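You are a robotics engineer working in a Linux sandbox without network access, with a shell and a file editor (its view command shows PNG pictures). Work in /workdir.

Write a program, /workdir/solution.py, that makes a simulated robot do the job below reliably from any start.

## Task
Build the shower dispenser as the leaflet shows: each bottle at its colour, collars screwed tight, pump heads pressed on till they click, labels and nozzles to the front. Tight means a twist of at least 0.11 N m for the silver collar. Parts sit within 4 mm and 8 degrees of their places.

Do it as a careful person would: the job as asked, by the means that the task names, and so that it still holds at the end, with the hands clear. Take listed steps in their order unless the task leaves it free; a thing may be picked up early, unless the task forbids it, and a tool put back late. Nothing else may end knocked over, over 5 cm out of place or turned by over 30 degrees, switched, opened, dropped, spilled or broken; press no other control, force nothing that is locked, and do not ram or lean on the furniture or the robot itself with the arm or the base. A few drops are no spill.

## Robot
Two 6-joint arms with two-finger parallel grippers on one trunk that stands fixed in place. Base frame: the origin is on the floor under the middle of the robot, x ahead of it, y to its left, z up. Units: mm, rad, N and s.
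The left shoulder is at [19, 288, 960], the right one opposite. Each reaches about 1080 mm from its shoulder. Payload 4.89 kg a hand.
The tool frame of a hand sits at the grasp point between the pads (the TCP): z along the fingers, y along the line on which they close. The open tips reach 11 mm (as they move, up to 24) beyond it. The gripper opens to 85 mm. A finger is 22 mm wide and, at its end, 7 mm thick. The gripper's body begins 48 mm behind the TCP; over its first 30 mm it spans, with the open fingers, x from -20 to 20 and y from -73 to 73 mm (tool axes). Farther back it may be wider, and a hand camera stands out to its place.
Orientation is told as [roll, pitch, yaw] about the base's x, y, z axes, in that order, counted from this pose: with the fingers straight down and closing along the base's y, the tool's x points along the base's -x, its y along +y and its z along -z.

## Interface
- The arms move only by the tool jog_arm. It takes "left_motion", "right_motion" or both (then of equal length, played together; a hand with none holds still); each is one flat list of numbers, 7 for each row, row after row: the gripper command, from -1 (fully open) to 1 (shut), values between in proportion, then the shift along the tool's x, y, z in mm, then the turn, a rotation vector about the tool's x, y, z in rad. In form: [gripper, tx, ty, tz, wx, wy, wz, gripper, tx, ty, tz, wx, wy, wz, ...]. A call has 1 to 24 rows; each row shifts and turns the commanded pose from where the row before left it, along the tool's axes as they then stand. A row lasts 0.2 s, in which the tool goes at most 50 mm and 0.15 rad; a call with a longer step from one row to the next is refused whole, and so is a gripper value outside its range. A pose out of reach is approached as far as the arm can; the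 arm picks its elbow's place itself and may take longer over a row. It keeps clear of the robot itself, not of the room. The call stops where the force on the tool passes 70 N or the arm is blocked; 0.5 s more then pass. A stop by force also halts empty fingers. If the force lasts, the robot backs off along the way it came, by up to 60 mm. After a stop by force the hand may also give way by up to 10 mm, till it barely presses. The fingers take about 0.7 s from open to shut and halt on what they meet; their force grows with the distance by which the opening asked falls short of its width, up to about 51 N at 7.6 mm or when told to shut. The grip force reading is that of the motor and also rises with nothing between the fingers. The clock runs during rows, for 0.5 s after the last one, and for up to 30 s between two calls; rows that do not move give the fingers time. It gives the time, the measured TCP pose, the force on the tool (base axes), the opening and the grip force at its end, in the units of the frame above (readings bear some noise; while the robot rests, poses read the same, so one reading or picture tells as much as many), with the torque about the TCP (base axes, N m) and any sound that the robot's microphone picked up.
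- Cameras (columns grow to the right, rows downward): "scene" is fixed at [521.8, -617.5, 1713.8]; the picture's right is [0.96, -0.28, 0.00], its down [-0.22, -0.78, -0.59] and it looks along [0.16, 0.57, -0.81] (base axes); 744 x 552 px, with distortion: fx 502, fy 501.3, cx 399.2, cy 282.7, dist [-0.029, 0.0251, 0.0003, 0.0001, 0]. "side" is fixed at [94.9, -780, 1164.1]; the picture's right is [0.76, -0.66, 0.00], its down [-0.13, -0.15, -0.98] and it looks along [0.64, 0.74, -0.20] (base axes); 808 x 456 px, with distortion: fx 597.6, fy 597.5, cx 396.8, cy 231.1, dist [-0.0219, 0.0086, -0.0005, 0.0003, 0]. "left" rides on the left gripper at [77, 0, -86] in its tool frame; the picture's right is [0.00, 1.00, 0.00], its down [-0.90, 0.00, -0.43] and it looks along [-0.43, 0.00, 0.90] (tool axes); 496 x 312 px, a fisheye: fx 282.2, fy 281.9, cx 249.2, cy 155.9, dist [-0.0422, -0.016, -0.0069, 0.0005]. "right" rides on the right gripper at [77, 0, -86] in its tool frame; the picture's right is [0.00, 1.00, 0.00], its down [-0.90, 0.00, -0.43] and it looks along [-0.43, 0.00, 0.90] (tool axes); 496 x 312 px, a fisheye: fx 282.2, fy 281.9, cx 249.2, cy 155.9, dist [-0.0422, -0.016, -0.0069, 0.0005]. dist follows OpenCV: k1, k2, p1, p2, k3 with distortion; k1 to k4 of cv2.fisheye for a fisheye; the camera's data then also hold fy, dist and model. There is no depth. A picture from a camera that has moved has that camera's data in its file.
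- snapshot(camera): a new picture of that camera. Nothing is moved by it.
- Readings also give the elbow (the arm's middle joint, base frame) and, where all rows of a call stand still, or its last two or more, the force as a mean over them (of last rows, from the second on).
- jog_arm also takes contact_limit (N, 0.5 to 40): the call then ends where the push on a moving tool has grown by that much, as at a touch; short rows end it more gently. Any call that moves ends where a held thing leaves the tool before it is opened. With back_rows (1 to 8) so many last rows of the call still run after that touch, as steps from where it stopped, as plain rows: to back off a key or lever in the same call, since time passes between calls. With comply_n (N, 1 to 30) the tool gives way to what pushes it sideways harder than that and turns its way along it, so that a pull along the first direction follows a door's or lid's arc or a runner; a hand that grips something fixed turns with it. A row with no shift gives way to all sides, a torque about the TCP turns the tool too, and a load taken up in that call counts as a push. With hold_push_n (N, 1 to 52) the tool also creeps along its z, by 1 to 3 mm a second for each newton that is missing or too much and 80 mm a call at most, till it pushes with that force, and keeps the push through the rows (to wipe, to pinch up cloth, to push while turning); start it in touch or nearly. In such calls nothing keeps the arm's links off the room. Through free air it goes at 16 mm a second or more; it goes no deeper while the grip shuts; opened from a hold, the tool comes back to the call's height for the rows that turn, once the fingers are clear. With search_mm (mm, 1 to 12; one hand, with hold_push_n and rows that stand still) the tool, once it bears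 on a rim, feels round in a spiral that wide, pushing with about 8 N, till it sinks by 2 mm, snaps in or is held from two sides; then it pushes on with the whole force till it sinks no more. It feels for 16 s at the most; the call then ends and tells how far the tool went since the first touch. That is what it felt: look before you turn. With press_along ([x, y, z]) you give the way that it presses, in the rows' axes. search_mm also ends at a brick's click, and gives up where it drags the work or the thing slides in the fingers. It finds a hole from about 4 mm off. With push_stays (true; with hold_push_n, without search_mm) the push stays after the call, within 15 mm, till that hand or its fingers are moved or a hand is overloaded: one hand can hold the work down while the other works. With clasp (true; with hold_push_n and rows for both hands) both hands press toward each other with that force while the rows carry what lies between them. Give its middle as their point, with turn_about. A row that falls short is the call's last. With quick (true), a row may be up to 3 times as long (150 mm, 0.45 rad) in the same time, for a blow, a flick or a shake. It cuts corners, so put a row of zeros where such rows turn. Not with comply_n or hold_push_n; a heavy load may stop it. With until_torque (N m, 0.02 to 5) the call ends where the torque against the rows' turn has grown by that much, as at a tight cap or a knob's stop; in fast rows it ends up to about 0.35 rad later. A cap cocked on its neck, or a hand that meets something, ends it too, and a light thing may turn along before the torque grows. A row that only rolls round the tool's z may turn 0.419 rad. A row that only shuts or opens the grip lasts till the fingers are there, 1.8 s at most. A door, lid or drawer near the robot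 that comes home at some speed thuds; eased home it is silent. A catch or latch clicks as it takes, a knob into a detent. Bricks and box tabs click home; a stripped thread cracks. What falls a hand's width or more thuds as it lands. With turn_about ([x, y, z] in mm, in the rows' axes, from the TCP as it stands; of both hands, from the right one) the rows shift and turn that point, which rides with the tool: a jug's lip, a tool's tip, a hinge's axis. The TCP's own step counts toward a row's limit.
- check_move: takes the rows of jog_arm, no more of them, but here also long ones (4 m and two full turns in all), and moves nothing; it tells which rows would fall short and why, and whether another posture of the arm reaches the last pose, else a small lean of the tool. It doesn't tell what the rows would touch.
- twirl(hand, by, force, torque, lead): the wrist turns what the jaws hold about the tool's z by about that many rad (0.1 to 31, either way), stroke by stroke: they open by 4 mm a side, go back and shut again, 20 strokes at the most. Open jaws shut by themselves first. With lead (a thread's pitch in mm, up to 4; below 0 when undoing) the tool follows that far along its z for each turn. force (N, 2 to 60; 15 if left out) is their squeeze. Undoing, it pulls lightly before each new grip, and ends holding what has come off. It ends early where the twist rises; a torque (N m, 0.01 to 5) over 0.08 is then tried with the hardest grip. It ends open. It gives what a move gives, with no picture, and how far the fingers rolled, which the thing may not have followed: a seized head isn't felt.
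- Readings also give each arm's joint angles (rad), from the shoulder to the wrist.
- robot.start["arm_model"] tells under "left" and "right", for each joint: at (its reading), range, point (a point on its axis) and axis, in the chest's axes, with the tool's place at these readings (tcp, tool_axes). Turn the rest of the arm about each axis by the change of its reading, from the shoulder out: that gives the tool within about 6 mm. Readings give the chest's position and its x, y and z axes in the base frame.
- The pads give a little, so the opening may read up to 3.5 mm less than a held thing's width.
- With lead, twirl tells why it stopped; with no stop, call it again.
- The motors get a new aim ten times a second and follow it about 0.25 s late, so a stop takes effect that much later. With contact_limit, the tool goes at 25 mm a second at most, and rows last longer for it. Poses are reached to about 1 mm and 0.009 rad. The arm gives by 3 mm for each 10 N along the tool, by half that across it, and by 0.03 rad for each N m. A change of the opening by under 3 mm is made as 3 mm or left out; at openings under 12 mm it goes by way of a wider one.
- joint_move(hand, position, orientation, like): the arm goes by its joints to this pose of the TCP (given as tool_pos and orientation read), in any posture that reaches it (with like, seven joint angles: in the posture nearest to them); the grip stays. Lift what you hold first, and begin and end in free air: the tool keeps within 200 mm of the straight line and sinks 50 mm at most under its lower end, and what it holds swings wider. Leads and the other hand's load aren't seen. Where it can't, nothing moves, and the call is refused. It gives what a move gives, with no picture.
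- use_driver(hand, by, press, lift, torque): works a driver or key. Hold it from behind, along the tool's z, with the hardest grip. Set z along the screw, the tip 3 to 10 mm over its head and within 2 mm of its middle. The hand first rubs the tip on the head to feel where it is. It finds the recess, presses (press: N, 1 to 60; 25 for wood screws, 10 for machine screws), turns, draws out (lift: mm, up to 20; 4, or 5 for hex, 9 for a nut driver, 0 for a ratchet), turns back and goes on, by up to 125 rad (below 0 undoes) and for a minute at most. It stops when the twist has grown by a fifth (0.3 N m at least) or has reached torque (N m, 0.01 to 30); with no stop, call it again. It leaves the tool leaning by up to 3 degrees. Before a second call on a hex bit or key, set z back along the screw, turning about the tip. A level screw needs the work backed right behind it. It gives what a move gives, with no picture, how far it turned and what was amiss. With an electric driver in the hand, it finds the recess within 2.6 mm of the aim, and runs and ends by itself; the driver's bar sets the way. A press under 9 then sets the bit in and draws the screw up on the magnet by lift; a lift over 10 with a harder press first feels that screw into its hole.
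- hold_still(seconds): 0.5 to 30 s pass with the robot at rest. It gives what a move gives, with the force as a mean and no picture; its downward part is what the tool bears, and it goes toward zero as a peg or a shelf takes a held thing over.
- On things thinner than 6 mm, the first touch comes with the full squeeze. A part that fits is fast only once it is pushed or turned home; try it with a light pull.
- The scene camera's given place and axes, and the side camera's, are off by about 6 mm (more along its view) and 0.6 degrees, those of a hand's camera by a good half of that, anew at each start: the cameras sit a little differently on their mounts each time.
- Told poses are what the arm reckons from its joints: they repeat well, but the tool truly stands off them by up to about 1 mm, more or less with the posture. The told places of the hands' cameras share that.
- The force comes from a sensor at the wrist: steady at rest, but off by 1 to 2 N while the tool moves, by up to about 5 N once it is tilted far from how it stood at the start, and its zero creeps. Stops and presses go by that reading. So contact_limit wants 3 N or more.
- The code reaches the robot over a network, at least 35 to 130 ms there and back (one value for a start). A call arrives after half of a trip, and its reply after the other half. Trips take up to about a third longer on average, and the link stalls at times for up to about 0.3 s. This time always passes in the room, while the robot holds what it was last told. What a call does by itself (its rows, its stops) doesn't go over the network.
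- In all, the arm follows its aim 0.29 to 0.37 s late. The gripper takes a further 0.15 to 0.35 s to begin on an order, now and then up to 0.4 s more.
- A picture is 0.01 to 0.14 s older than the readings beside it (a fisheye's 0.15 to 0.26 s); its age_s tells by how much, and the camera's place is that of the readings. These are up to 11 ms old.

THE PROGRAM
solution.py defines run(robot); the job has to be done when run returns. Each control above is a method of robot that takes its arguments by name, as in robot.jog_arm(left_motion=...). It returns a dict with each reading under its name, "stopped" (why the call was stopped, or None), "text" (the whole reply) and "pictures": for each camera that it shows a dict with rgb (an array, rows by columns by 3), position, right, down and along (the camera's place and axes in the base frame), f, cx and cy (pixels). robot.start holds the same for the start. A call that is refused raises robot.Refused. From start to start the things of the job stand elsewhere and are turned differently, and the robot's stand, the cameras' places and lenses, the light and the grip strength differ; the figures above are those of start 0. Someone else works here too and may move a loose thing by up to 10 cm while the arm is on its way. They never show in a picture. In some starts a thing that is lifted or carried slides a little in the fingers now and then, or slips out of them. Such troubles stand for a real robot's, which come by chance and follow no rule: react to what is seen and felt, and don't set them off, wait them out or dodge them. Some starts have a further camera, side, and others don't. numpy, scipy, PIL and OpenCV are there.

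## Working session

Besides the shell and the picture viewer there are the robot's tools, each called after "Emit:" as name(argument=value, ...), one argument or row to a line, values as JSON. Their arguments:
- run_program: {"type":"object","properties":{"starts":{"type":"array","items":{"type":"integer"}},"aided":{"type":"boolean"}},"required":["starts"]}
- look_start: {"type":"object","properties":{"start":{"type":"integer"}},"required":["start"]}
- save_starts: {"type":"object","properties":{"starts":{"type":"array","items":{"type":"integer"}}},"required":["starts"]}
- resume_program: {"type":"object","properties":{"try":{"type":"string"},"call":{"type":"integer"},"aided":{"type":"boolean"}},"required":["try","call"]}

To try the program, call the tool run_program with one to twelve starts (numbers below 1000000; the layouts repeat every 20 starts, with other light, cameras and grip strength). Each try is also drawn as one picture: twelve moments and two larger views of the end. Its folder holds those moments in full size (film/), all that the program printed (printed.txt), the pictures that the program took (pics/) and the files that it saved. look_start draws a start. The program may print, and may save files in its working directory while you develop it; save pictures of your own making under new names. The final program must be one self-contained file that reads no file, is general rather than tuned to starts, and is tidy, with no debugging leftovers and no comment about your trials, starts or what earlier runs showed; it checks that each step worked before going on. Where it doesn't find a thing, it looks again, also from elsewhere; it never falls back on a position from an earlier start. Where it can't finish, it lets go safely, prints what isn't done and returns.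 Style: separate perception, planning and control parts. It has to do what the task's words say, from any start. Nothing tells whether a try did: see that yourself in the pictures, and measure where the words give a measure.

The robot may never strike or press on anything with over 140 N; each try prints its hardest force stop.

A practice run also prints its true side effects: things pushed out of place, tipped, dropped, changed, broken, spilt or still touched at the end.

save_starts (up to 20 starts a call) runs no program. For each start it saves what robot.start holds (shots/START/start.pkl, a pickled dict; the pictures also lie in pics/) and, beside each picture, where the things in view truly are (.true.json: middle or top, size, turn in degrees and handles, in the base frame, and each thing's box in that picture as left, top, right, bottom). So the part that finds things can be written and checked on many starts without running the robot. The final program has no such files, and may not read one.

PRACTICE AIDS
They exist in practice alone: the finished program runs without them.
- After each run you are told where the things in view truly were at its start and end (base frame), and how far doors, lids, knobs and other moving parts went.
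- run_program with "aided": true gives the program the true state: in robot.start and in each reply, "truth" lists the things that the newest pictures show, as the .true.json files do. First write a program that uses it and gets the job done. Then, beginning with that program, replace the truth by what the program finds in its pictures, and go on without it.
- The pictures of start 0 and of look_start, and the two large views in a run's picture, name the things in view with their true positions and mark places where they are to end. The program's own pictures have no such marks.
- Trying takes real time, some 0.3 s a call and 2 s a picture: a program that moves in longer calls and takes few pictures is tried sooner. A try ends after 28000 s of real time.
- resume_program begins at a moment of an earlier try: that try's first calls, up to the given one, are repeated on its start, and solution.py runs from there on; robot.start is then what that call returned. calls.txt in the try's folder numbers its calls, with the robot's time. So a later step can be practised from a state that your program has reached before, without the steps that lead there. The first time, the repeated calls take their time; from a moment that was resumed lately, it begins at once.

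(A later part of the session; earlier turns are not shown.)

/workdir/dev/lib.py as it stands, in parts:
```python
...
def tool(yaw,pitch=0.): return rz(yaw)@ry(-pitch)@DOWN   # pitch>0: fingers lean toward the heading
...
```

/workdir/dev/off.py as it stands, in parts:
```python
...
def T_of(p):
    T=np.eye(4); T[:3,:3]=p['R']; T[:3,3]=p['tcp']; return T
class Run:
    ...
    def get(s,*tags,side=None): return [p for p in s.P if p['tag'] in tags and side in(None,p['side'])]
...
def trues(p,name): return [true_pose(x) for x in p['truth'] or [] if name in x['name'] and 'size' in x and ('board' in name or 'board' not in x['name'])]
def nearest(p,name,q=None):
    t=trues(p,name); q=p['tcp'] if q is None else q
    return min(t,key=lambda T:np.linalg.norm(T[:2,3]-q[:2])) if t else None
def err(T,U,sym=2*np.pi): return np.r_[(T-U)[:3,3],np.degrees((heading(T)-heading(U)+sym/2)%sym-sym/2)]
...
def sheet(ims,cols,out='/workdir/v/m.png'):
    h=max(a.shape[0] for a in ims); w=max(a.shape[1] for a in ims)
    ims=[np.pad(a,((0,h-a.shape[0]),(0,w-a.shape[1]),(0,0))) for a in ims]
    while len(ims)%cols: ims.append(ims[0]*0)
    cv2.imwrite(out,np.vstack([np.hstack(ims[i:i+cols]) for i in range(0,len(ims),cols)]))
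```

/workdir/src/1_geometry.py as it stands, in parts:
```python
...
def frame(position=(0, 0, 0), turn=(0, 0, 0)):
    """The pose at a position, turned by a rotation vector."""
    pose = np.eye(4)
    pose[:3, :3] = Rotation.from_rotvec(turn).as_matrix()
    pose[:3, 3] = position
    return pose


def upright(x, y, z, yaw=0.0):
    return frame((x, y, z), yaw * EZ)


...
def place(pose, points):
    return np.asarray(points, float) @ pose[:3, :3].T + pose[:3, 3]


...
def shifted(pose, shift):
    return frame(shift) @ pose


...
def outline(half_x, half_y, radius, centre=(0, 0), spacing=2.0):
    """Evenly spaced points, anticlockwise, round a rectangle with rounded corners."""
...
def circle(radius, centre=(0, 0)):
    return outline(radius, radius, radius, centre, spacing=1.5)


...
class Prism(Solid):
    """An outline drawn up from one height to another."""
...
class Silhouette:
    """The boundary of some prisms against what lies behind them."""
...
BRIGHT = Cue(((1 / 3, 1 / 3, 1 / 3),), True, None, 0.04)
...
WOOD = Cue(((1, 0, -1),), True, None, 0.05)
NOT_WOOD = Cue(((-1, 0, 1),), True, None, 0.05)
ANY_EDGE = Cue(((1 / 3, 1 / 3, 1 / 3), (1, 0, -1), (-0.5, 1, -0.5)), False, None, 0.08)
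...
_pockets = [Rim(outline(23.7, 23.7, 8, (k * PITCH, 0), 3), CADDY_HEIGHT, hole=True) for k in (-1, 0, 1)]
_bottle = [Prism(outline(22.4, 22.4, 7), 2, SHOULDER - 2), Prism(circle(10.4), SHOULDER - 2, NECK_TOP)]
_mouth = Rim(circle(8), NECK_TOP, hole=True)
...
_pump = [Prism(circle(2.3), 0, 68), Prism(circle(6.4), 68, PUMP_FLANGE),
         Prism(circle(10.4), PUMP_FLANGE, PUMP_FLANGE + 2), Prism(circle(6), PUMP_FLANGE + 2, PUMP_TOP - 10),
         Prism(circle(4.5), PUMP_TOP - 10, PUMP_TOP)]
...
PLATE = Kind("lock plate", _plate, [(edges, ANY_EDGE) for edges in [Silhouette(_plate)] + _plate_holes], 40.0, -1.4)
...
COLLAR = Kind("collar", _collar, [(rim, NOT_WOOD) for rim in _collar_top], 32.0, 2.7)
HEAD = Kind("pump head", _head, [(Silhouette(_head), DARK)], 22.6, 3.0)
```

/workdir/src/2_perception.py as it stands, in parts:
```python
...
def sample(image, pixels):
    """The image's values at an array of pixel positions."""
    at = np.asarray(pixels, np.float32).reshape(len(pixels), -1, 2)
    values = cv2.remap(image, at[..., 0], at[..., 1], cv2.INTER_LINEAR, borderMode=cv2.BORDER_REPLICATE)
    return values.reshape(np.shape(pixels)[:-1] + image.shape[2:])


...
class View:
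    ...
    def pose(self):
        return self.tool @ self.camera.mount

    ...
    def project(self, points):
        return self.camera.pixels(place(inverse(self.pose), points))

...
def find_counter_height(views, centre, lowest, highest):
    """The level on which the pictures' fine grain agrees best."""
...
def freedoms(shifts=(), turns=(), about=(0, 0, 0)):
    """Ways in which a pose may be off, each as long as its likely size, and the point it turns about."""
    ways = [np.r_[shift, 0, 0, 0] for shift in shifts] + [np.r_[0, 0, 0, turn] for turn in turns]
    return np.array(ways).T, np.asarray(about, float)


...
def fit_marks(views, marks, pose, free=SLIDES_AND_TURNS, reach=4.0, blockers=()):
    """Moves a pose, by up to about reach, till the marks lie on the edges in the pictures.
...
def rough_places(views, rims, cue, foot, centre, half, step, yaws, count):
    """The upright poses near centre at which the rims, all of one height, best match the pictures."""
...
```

```bash
cd /workdir && sed -i 's/_bottle = \[Prism(outline(22.4, 22.4, 7), 2, SHOULDER - 2), Prism(circle(10.4), SHOULDER - 2, NECK_TOP)\]/_bottle = [Prism(outline(21.9, 21.9, 7), 3, SHOULDER - 2), Prism(circle(10), SHOULDER - 2, NECK_TOP)]/' src/1_geometry.py && cat > /tmp/t.py <<'E'
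exec(open('/workdir/dev/off.py').read())
rng=np.random.default_rng(0)
def st(name,res):
    a=np.array(res); print(f'{name:28s} n{len(a)} mean',a[:,:2].mean(0).round(1),'max',np.abs(a[:,:2]).max(0).round(1),'yaw',np.abs(a[:,2]).max().round(1),'sup',a[:,3].min().round(2),a[:,3].mean().round(2),'false',a[:,4].max().round(2))
R=[Run(x) for x in('006_start22','006_start34','006_start38')]
def test(label,tag,name,marks,free=SLIDES,held=None,dz=0,q=None):
    res=[]
    for r in R:
        for p in r.get(tag):
            qq=p['tcp'] 
            c=[T for T in trues(p,name) if (T[2,3]<870 if q=='low' else T[2,3]>855 and T[2,3]<945 if q=='seated' else True)]
            if not c: continue
            T=min(c,key=lambda T:np.linalg.norm(T[:2,3]-qq[:2])); T=shifted(T,[0,0,dz])
            if np.linalg.norm(T[:2,3]-qq[:2])>40: continue
            bl=[]
            if held:
                H=[U for U in trues(p,held[0]) if U[2,3]>950]
                if H: bl=[(held[1].solids,max(H,key=lambda U:U[2,3]))]
            f=fit_marks([p['v']],marks,T@upright(*rng.uniform(-2,2,2),0,0),free,blockers=bl)
            g=max(fit_marks([p['v']],marks,shifted(T,d),free,blockers=bl).support for d in([18,0,0],[-18,0,0],[0,18,0],[0,-18,0],[-35,30,0]))
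            res.append(np.r_[err(f.pose,T)[[0,1,3]],f.support,g])
    st(label,res)
hold=Prism(circle(7.3),-2.5,69.5)
for tag in('pump_look','pump_open'):
    test(tag+' all',tag,'white pump',[(Silhouette([hold]+_pump[1:]),ANY_EDGE)],dz=.5)
    test(tag+' holder wood',tag,'white pump',[(Silhouette([Prism(circle(7.3),25,69.5)]),WOOD)],dz=.5)
for tag in('collar_look','collar_open'):
    test(tag+' notwood',tag,'collar',COLLAR.marks,q='low')
    test(tag+' any',tag,'collar',[(e,ANY_EDGE) for e in _collar_top],q='low')
for tag in('head_look','head_open'):
    test(tag+' dark',tag,'head',HEAD.marks,SLIDES_AND_TURNS,q='low')
    test(tag+' notwood',tag,'head',[(Silhouette(_head),NOT_WOOD)],SLIDES_AND_TURNS,q='low')
for tag in('plate_look','plate_open'): test(tag,tag,'plate',PLATE.marks,SLIDES_AND_TURNS)
for tag in('pump_hover','target'): test(tag+' mouth',tag,'bottle',[(_mouth,BRIGHT)],q='low') if tag=='pump_hover' else 0
for cue,n in((BRIGHT,'bright'),(ANY_EDGE,'any')):
    for tag in('collar_hover','pump_done'):
        test(tag+' flange '+n,tag,'white pump',[(Silhouette(_pump[2:]),cue)],held=('collar',COLLAR),q='seated',dz=.5)
    for tag in('head_hover','collar_done'):
        test(tag+' top '+n,tag,'collar',[(e,cue) for e in _collar_top],held=('head',HEAD),q='seated')
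        test(tag+' sil '+n,tag,'collar',[(Silhouette([Prism(circle(15.8),0,17.5)]),cue)],held=('head',HEAD),q='seated')
ims=[]
for r in R:
  for tag,i in(('collar_look',0),('collar_hover',0),('collar_done',1),('stem',4),('head_hover',1),('head_done',2)):
    if len(r.get(tag))<=i: ims.append(np.zeros((300,300,3),np.uint8)); continue
    p=r.get(tag)[i]; v=p['v']; c=v.project(np.r_[p['tcp'][:2],860 if 'look' in tag else 975]).astype(int); h=55
    a=np.pad(v.raw[...,::-1],((h,h),(h,h),(0,0)))[c[1]:c[1]+2*h,c[0]:c[0]+2*h]; ims.append(cv2.resize(a,None,fx=3,fy=3,interpolation=cv2.INTER_CUBIC))
sheet(ims,6)
E
python /tmp/t.py
```

```text
pump_look all                n9 mean [0.6 0.5] max [1.6 1.1] yaw 0.0 sup 0.51 0.62 false 0.4
pump_look holder wood        n9 mean [-1.4  0.4] max [2.3 0.9] yaw 0.0 sup 0.44 0.49 false 0.3
pump_open all                n9 mean [0.8 0.6] max [2. 1.] yaw 0.0 sup 0.71 0.75 false 0.43
pump_open holder wood        n9 mean [-0.7  0.5] max [2.9 0.9] yaw 0.0 sup 0.52 0.56 false 0.34
collar_look notwood          n9 mean [0.3 0.2] max [1.2 1.2] yaw 0.0 sup 0.7 0.76 false 0.2
collar_look any              n9 mean [1.1 0.2] max [2.1 1.2] yaw 0.0 sup 0.87 0.91 false 0.32
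collar_open notwood          n9 mean [0.4 0.4] max [1.5 1.4] yaw 0.0 sup 0.63 0.67 false 0.36
collar_open any              n9 mean [1.5 0.3] max [2.7 1.4] yaw 0.0 sup 0.64 0.83 false 0.39
head_look dark               n14 mean [0.8 0.3] max [4.4 2.2] yaw 9.8 sup 0.18 0.72 false 0.54
head_look notwood            n14 mean [0.1 0. ] max [1.1 2.8] yaw 7.9 sup 0.16 0.58 false 0.36
head_open dark               n12 mean [0.5 0.3] max [2.3 4. ] yaw 6.5 sup 0.22 0.71 false 0.38
head_open notwood            n12 mean [ 0.5 -0.2] max [1.9 3.2] yaw 2.4 sup 0.16 0.57 false 0.37
plate_look                   n3 mean [0.  0.6] max [0.4 1.5] yaw 0.5 sup 0.96 0.97 false 0.54
plate_open                   n3 mean [0.5 0.2] max [0.9 0.8] yaw 0.4 sup 0.92 0.92 false 0.54
pump_hover mouth             n9 mean [1.1 0.4] max [1.5 1.3] yaw 0.0 sup 0.79 0.84 false 0.59
collar_hover flange bright   n9 mean [0.3 0.9] max [0.8 2.3] yaw 0.0 sup 0.57 0.73 false 0.51
pump_done flange bright      n9 mean [ 0.5 -0.1] max [1.2 0.8] yaw 0.0 sup 0.51 0.63 false 0.55
head_hover top bright        n9 mean [-0.9  0.4] max [1.5 1.4] yaw 0.0 sup 0.44 0.49 false 0.42
head_hover sil bright        n9 mean [0.8 0.9] max [2.7 2.7] yaw 0.0 sup 0.34 0.48 false 0.55
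collar_done top bright       n9 mean [0.5 0.7] max [1.1 2.3] yaw 0.0 sup 0.57 0.63 false 0.42
collar_done sil bright       n9 mean [0.7 1.4] max [1.3 2.8] yaw 0.0 sup 0.52 0.64 false 0.5
collar_hover flange any      n9 mean [-0.5  0.6] max [4.9 1.6] yaw 0.0 sup 0.65 0.77 false 0.7
pump_done flange any         n9 mean [ 0.4 -0. ] max [0.9 0.8] yaw 0.0 sup 0.63 0.69 false 0.57
head_hover top any           n9 mean [ 0.1 -0. ] max [1.8 1.5] yaw 0.0 sup 0.5 0.78 false 0.61
head_hover sil any           n9 mean [1.1 0.3] max [3.1 2.6] yaw 0.0 sup 0.51 0.64 false 0.92
collar_done top any          n9 mean [0.3 1.1] max [0.9 2.8] yaw 0.0 sup 0.59 0.67 false 0.49
collar_done sil any          n9 mean [0.6 1.2] max [1.2 2.4] yaw 0.0 sup 0.64 0.77 false 0.51
```

View /workdir/v/m.png

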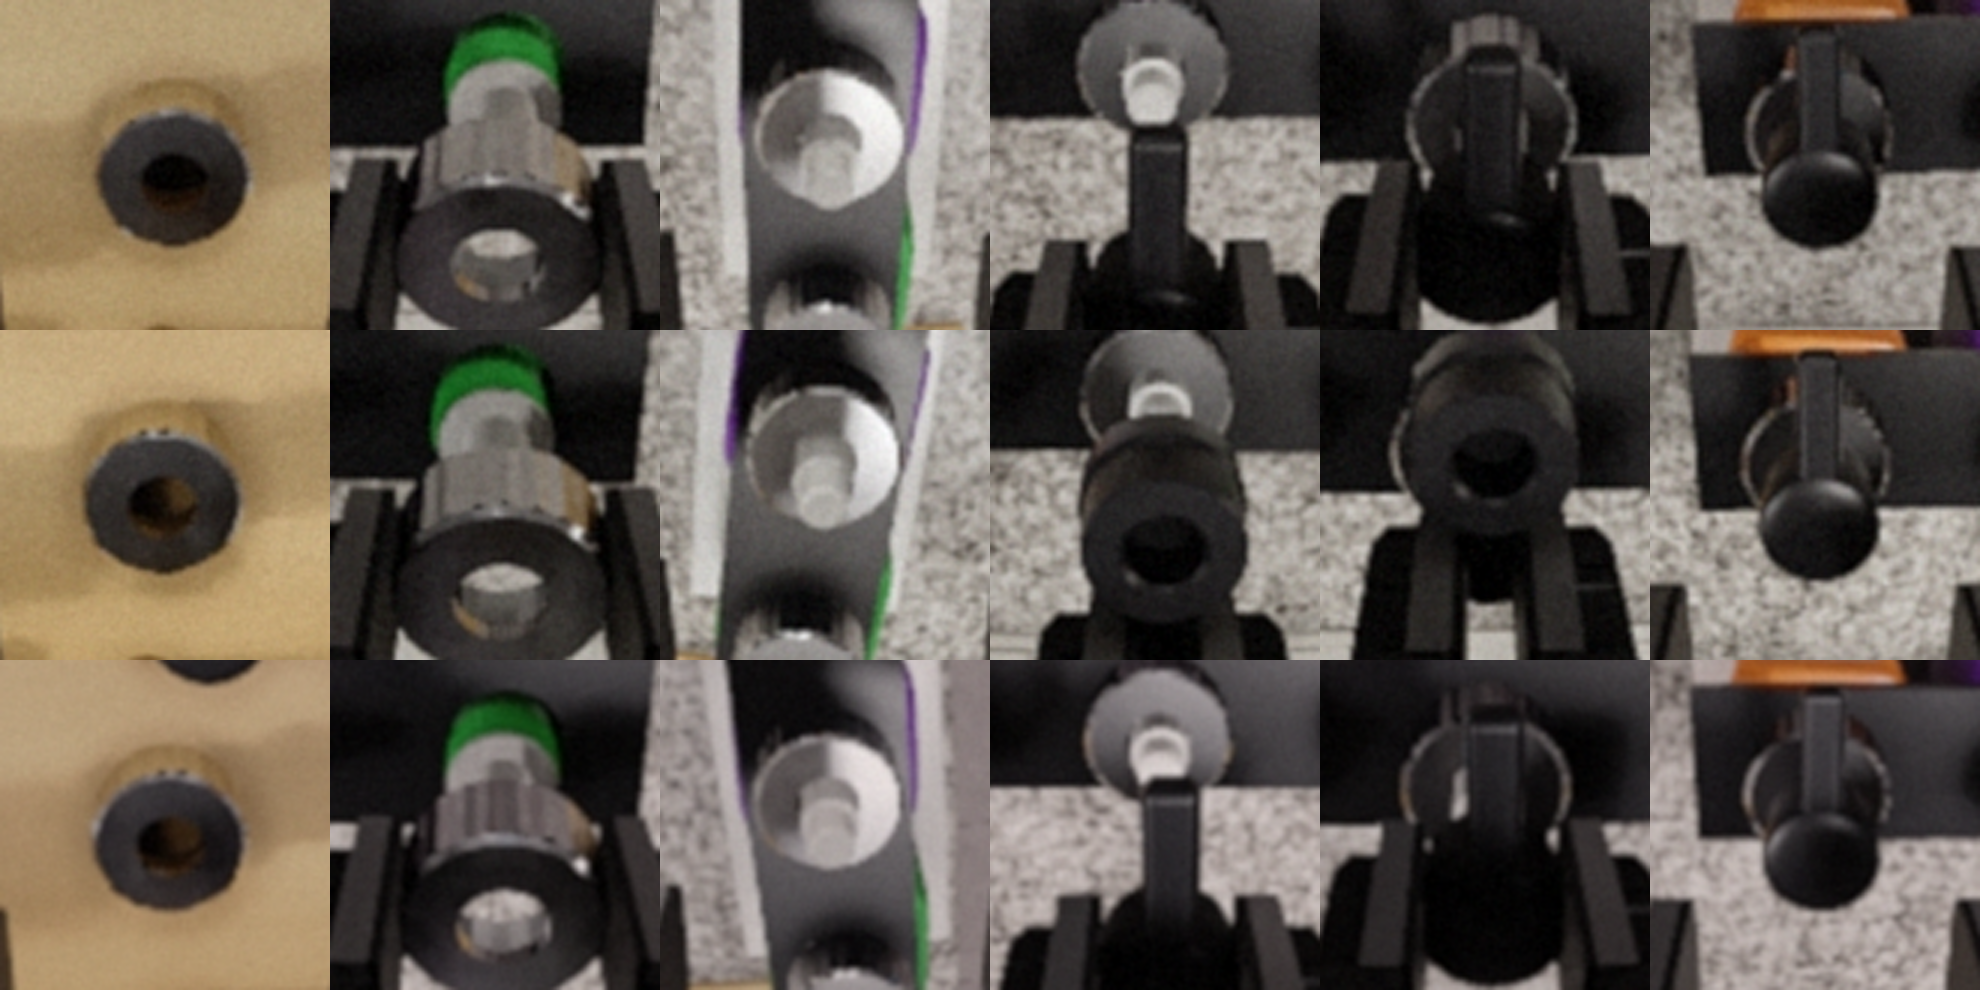

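```bash
cd /workdir && cat > /tmp/t.py <<'E'
exec(open('/workdir/dev/off.py').read())
rng=np.random.default_rng(0)
R=[Run(x) for x in('006_start22','006_start34','006_start38')]
def test(label,tags,name,marks,spin=False,dz=0,pivot=0):
    res=[]
    for r in R:
        for p in r.get(*tags):
            if p['w']>75 or p['w']<9: continue
            H=[U for U in trues(p,name) if np.linalg.norm(U[:2,3]-p['tcp'][:2])<4 and U[2,3]>900]
            if not H: continue
            T=shifted(max(H,key=lambda U:U[2,3]),[0,0,dz]); tool=T_of(p); X,Y,Z=tool[:3,:3].T
            free=freedoms([2*X,.3*Y,2*Z],[.08*Y]+([.2*Z] if spin else []),(0,0,pivot))
            T0=shifted(T,X*rng.uniform(-2,2)+Z*rng.uniform(-2,2))@frame((0,0,pivot),T[:3,:3].T@(Y*rng.uniform(-.04,.04)+spin*Z*rng.uniform(-.12,.12)))@frame((0,0,-pivot))
            f=fit_marks([p['v']],marks,T0,free,reach=5)
            d=(f.pose-T)[:3,3]@tool[:3,:3]; w=np.degrees(Rotation.from_matrix(f.pose[:3,:3]@T[:3,:3].T).as_rotvec()@tool[:3,:3])
            res.append(np.r_[d[0],d[2],w[1],w[2],f.support,f.edges])
    a=np.array(res); print(f'{label:22s} n{len(a)} x,z,pitch,spin mean',a[:,:4].mean(0).round(1),'sd',a[:,:4].std(0).round(1),'max',np.abs(a[:,:4]).max(0).round(1),'sup',a[:,4].min().round(2),a[:,4].mean().round(2),int(a[:,5].mean()))
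for c in COLOURS: test(c,(c+'_lift',c+'_hover','target'),c,BOTTLES[c].marks,pivot=72)
test('plate',('plate_lift','plate_hover','target'),'plate',PLATE.marks)
for t in('pump_lift','pump_hover'): test(t,(t,),'white pump',PUMP.marks,dz=.5,pivot=100)
for t in('collar_lift','stem','collar_hover'):
    test(t+' top any',(t,),'collar',[(e,ANY_EDGE) for e in _collar_top],pivot=10)
    test(t+' top+sil',(t,),'collar',[(e,ANY_EDGE) for e in _collar_top+[Silhouette(_collar)]],pivot=10)
for t in('head_lift','stem','head_hover'): test(t,(t,),'head',HEAD.marks,True,pivot=10)
for r in R:
    c=np.mean(list(r.z.values()))
    for side in r.cam:
        vs=[p['v'] for p in r.get('survey','cal',side=side)][:2]; t=time.time(); print(side,find_counter_height(vs,(620,0),760,930),round(time.time()-t,1),end='; ')
    p=r.get('pboard')[0]; B=nearest(p,'pump board')
    for name,rims,cue,kind,yaws in(('collar',_collar_top,NOT_WOOD,COLLAR,[0]),('head',[Rim(circle(11.3),15),Rim(outline(3.5,13.5,1,(0,-21),1.5),15)],DARK,HEAD,np.radians(np.arange(0,360,12)))):
        ps=rough_places([p['v']],rims,cue,c+8,B[:2,3],(140,200),1.5,yaws,5); fs=[fit_marks([p['v']],kind.marks,q) for q in ps]
        print('\n ',name,[(np.linalg.norm(err(f.pose,nearest(p,name,f.pose[:3,3]))[:2]).round(1).item(),round(f.support,2).item()) for f in fs],end='')
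    p=r.get('bottles')[0]; ps=rough_places([p['v']],[_plate[0].high]+_plate_holes,NOT_WOOD,c+17,nearest(p,'bottle board')[:2,3],(150,200),2,np.radians(np.arange(0,180,4)),3)
    print('\n  plate',[(np.linalg.norm(err(f.pose,nearest(p,'plate'))[:2]).round(1).item(),round(f.support,2).item()) for f in [fit_marks([p['v']],PLATE.marks,q) for q in ps]])
E
python /tmp/t.py
```

```text
green                  n6 x,z,pitch,spin mean [ 0.6 -0.4  0.1 -0. ] sd [0.8 0.3 0.2 0. ] max [2.2 0.8 0.5 0. ] sup 0.74 0.84 137
purple                 n6 x,z,pitch,spin mean [ 0.3 -0.3  0.3  0. ] sd [0.4 0.3 0.3 0. ] max [1.1 0.9 0.8 0. ] sup 0.55 0.79 137
orange                 n6 x,z,pitch,spin mean [ 0.3 -0.   0.2 -0. ] sd [0.8 0.5 0.3 0. ] max [1.8 0.9 0.6 0. ] sup 0.69 0.78 137
plate                  n18 x,z,pitch,spin mean [-0.1 -0.3  1.5  0. ] sd [0.7 0.5 1.6 0. ] max [1.3 1.  3.8 0. ] sup 0.52 0.75 232
pump_lift              n9 x,z,pitch,spin mean [ 1.3  0.1  0.8 -0. ] sd [6.5 0.8 3.4 0. ] max [9.4 1.5 5.3 0. ] sup 0.32 0.49 108
pump_hover             n9 x,z,pitch,spin mean [ 0.9 -0.3  0.4 -0. ] sd [2.9 1.  1.6 0. ] max [6.8 1.8 3.7 0. ] sup 0.46 0.56 109
collar_lift top any    n9 x,z,pitch,spin mean [-0.3 -0.9  2.4  0. ] sd [0.8 0.7 0.6 0. ] max [1.3 2.  3.3 0. ] sup 0.79 0.87 78
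collar_lift top+sil    n9 x,z,pitch,spin mean [-0.8  0.3  0.8 -0. ] sd [1.  1.3 0.9 0. ] max [1.8 3.5 1.7 0. ] sup 0.36 0.85 133
stem top any           n9 x,z,pitch,spin mean [-0.6 -0.7  1.8 -0. ] sd [1.  1.3 1.3 0. ] max [2.  2.9 4.1 0. ] sup 0.68 0.84 78
stem top+sil           n9 x,z,pitch,spin mean [-2.   0.4  0.2 -0. ] sd [0.5 0.4 1.4 0. ] max [3.1 1.4 3.7 0. ] sup 0.78 0.89 130
collar_hover top any   n9 x,z,pitch,spin mean [-0.6 -0.5  1.6  0. ] sd [0.6 0.9 1.3 0. ] max [1.9 1.6 3.  0. ] sup 0.6 0.81 78
collar_hover top+sil   n9 x,z,pitch,spin mean [-1.  -0.3  1.5  0. ] sd [0.4 0.6 0.3 0. ] max [2.  1.2 2.  0. ] sup 0.76 0.83 129
head_lift              n8 x,z,pitch,spin mean [-1.1 -0.3  2.3  0.7] sd [0.3 0.8 0.6 0.5] max [1.8 1.8 3.4 1.1] sup 0.74 0.82 85
stem                   n8 x,z,pitch,spin mean [-1.7  0.9  1.2  0.4] sd [0.4 0.5 1.  0.4] max [2.3 2.  2.1 1.1] sup 0.73 0.8 84
head_hover             n8 x,z,pitch,spin mean [-1.4  0.5  0.2  0.6] sd [0.6 1.4 3.8 0.5] max [2.3 2.9 9.7 1.1] sup 0.42 0.61 88
left 842.0 0.5; right 840.0 0.5; 
  collar [(0.3, 0.98), (0.4, 0.86), (0.9, 0.87), (90.7, 0.28), (85.1, 0.3)]
  head [(1.1, 0.84), (0.6, 0.91), (139.2, 0.44), (23.8, 0.4), (0.3, 0.67)]
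  plate [(0.5, 0.97), (60.5, 0.71), (59.3, 0.68)]
left 840.0 0.5; right 874.0 0.5; 
  collar [(0.8, 1.0), (0.7, 0.9), (1.2, 0.84), (84.9, 0.31), (65.4, 0.2)]
  head [(4.5, 0.62), (1.0, 0.94), (117.6, 0.39), (140.5, 0.38), (110.0, 0.5)]
  plate [(1.1, 0.96), (61.0, 0.66), (58.8, 0.69)]
left 862.0 0.5; right 844.0 0.5; 
  collar [(1.0, 0.98), (0.4, 0.9), (0.6, 0.87), (68.5, 0.21), (53.2, 0.23)]
  head [(78.8, 0.38), (84.8, 0.54), (0.3, 0.88), (0.9, 0.97), (116.0, 0.36)]
  plate [(0.5, 0.96), (59.9, 0.69), (59.9, 0.71)]
```

```bash
cd /workdir
cat > /tmp/t.py <<'E'
exec(open('/workdir/dev/off.py').read())
r=Run('006_start34'); ims=[]
p=r.get('caddy_front')[0]
r2=Run('006_start22'); p=r2.get('cal',side='left')[2]; T=nearest(p,'caddy')
x,z=np.meshgrid(np.arange(-105,105,.25),np.arange(45,-5,-.25)); g=place(T,np.stack([x,x*0-36,z],-1)); ims.append(sample(p['v'].raw,p['v'].project(g))[...,::-1])
p=r.get('end')[0] if r.get('end') else r.P[-1]
def crop(p,q,h,sc):
    v=p['v']; c=v.project(np.array(q,float)).astype(int); a=np.pad(v.raw[...,::-1],((h,h),(h,h),(0,0)))[c[1]:c[1]+2*h,c[0]:c[0]+2*h]; return cv2.resize(a,None,fx=sc,fy=sc,interpolation=cv2.INTER_CUBIC)
for p in r.get('head_look','lost','head_open'):
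    for x in p['truth']:
        if 'head' in x['name'] and x.get('tilt',0)>100 and len(ims)<4: print(p['n'],p['tag'],x); ims.append(crop(p,x['centre'],70,4))
p=r2.get('head_look')[2]; B=nearest(p,'pump board') 
p=r2.get('head_look')[1]; ims.append(cv2.resize(p['v'].raw[...,::-1],None,fx=1.7,fy=1.7))
sheet(ims,3)
E
python /tmp/t.py
```

```text
102 lost {'name': 'black pump head', 'centre': [642.0, -294.0, 859.0], 'size': [23.0, 46.0, 20.0], 'yaw': 163.0, 'tilt': 154, 'foot_top_z': [844.0, 873.0]}
103 head_look {'name': 'black pump head', 'centre': [642.0, -294.0, 859.0], 'size': [23.0, 46.0, 20.0], 'yaw': 163.0, 'tilt': 154, 'foot_top_z': [844.0, 873.0]}
104 head_open {'name': 'black pump head', 'centre': [631.0, -292.0, 863.0], 'size': [23.0, 46.0, 20.0], 'yaw': 160.0, 'tilt': 136, 'foot_top_z': [844.0, 881.0]}
```

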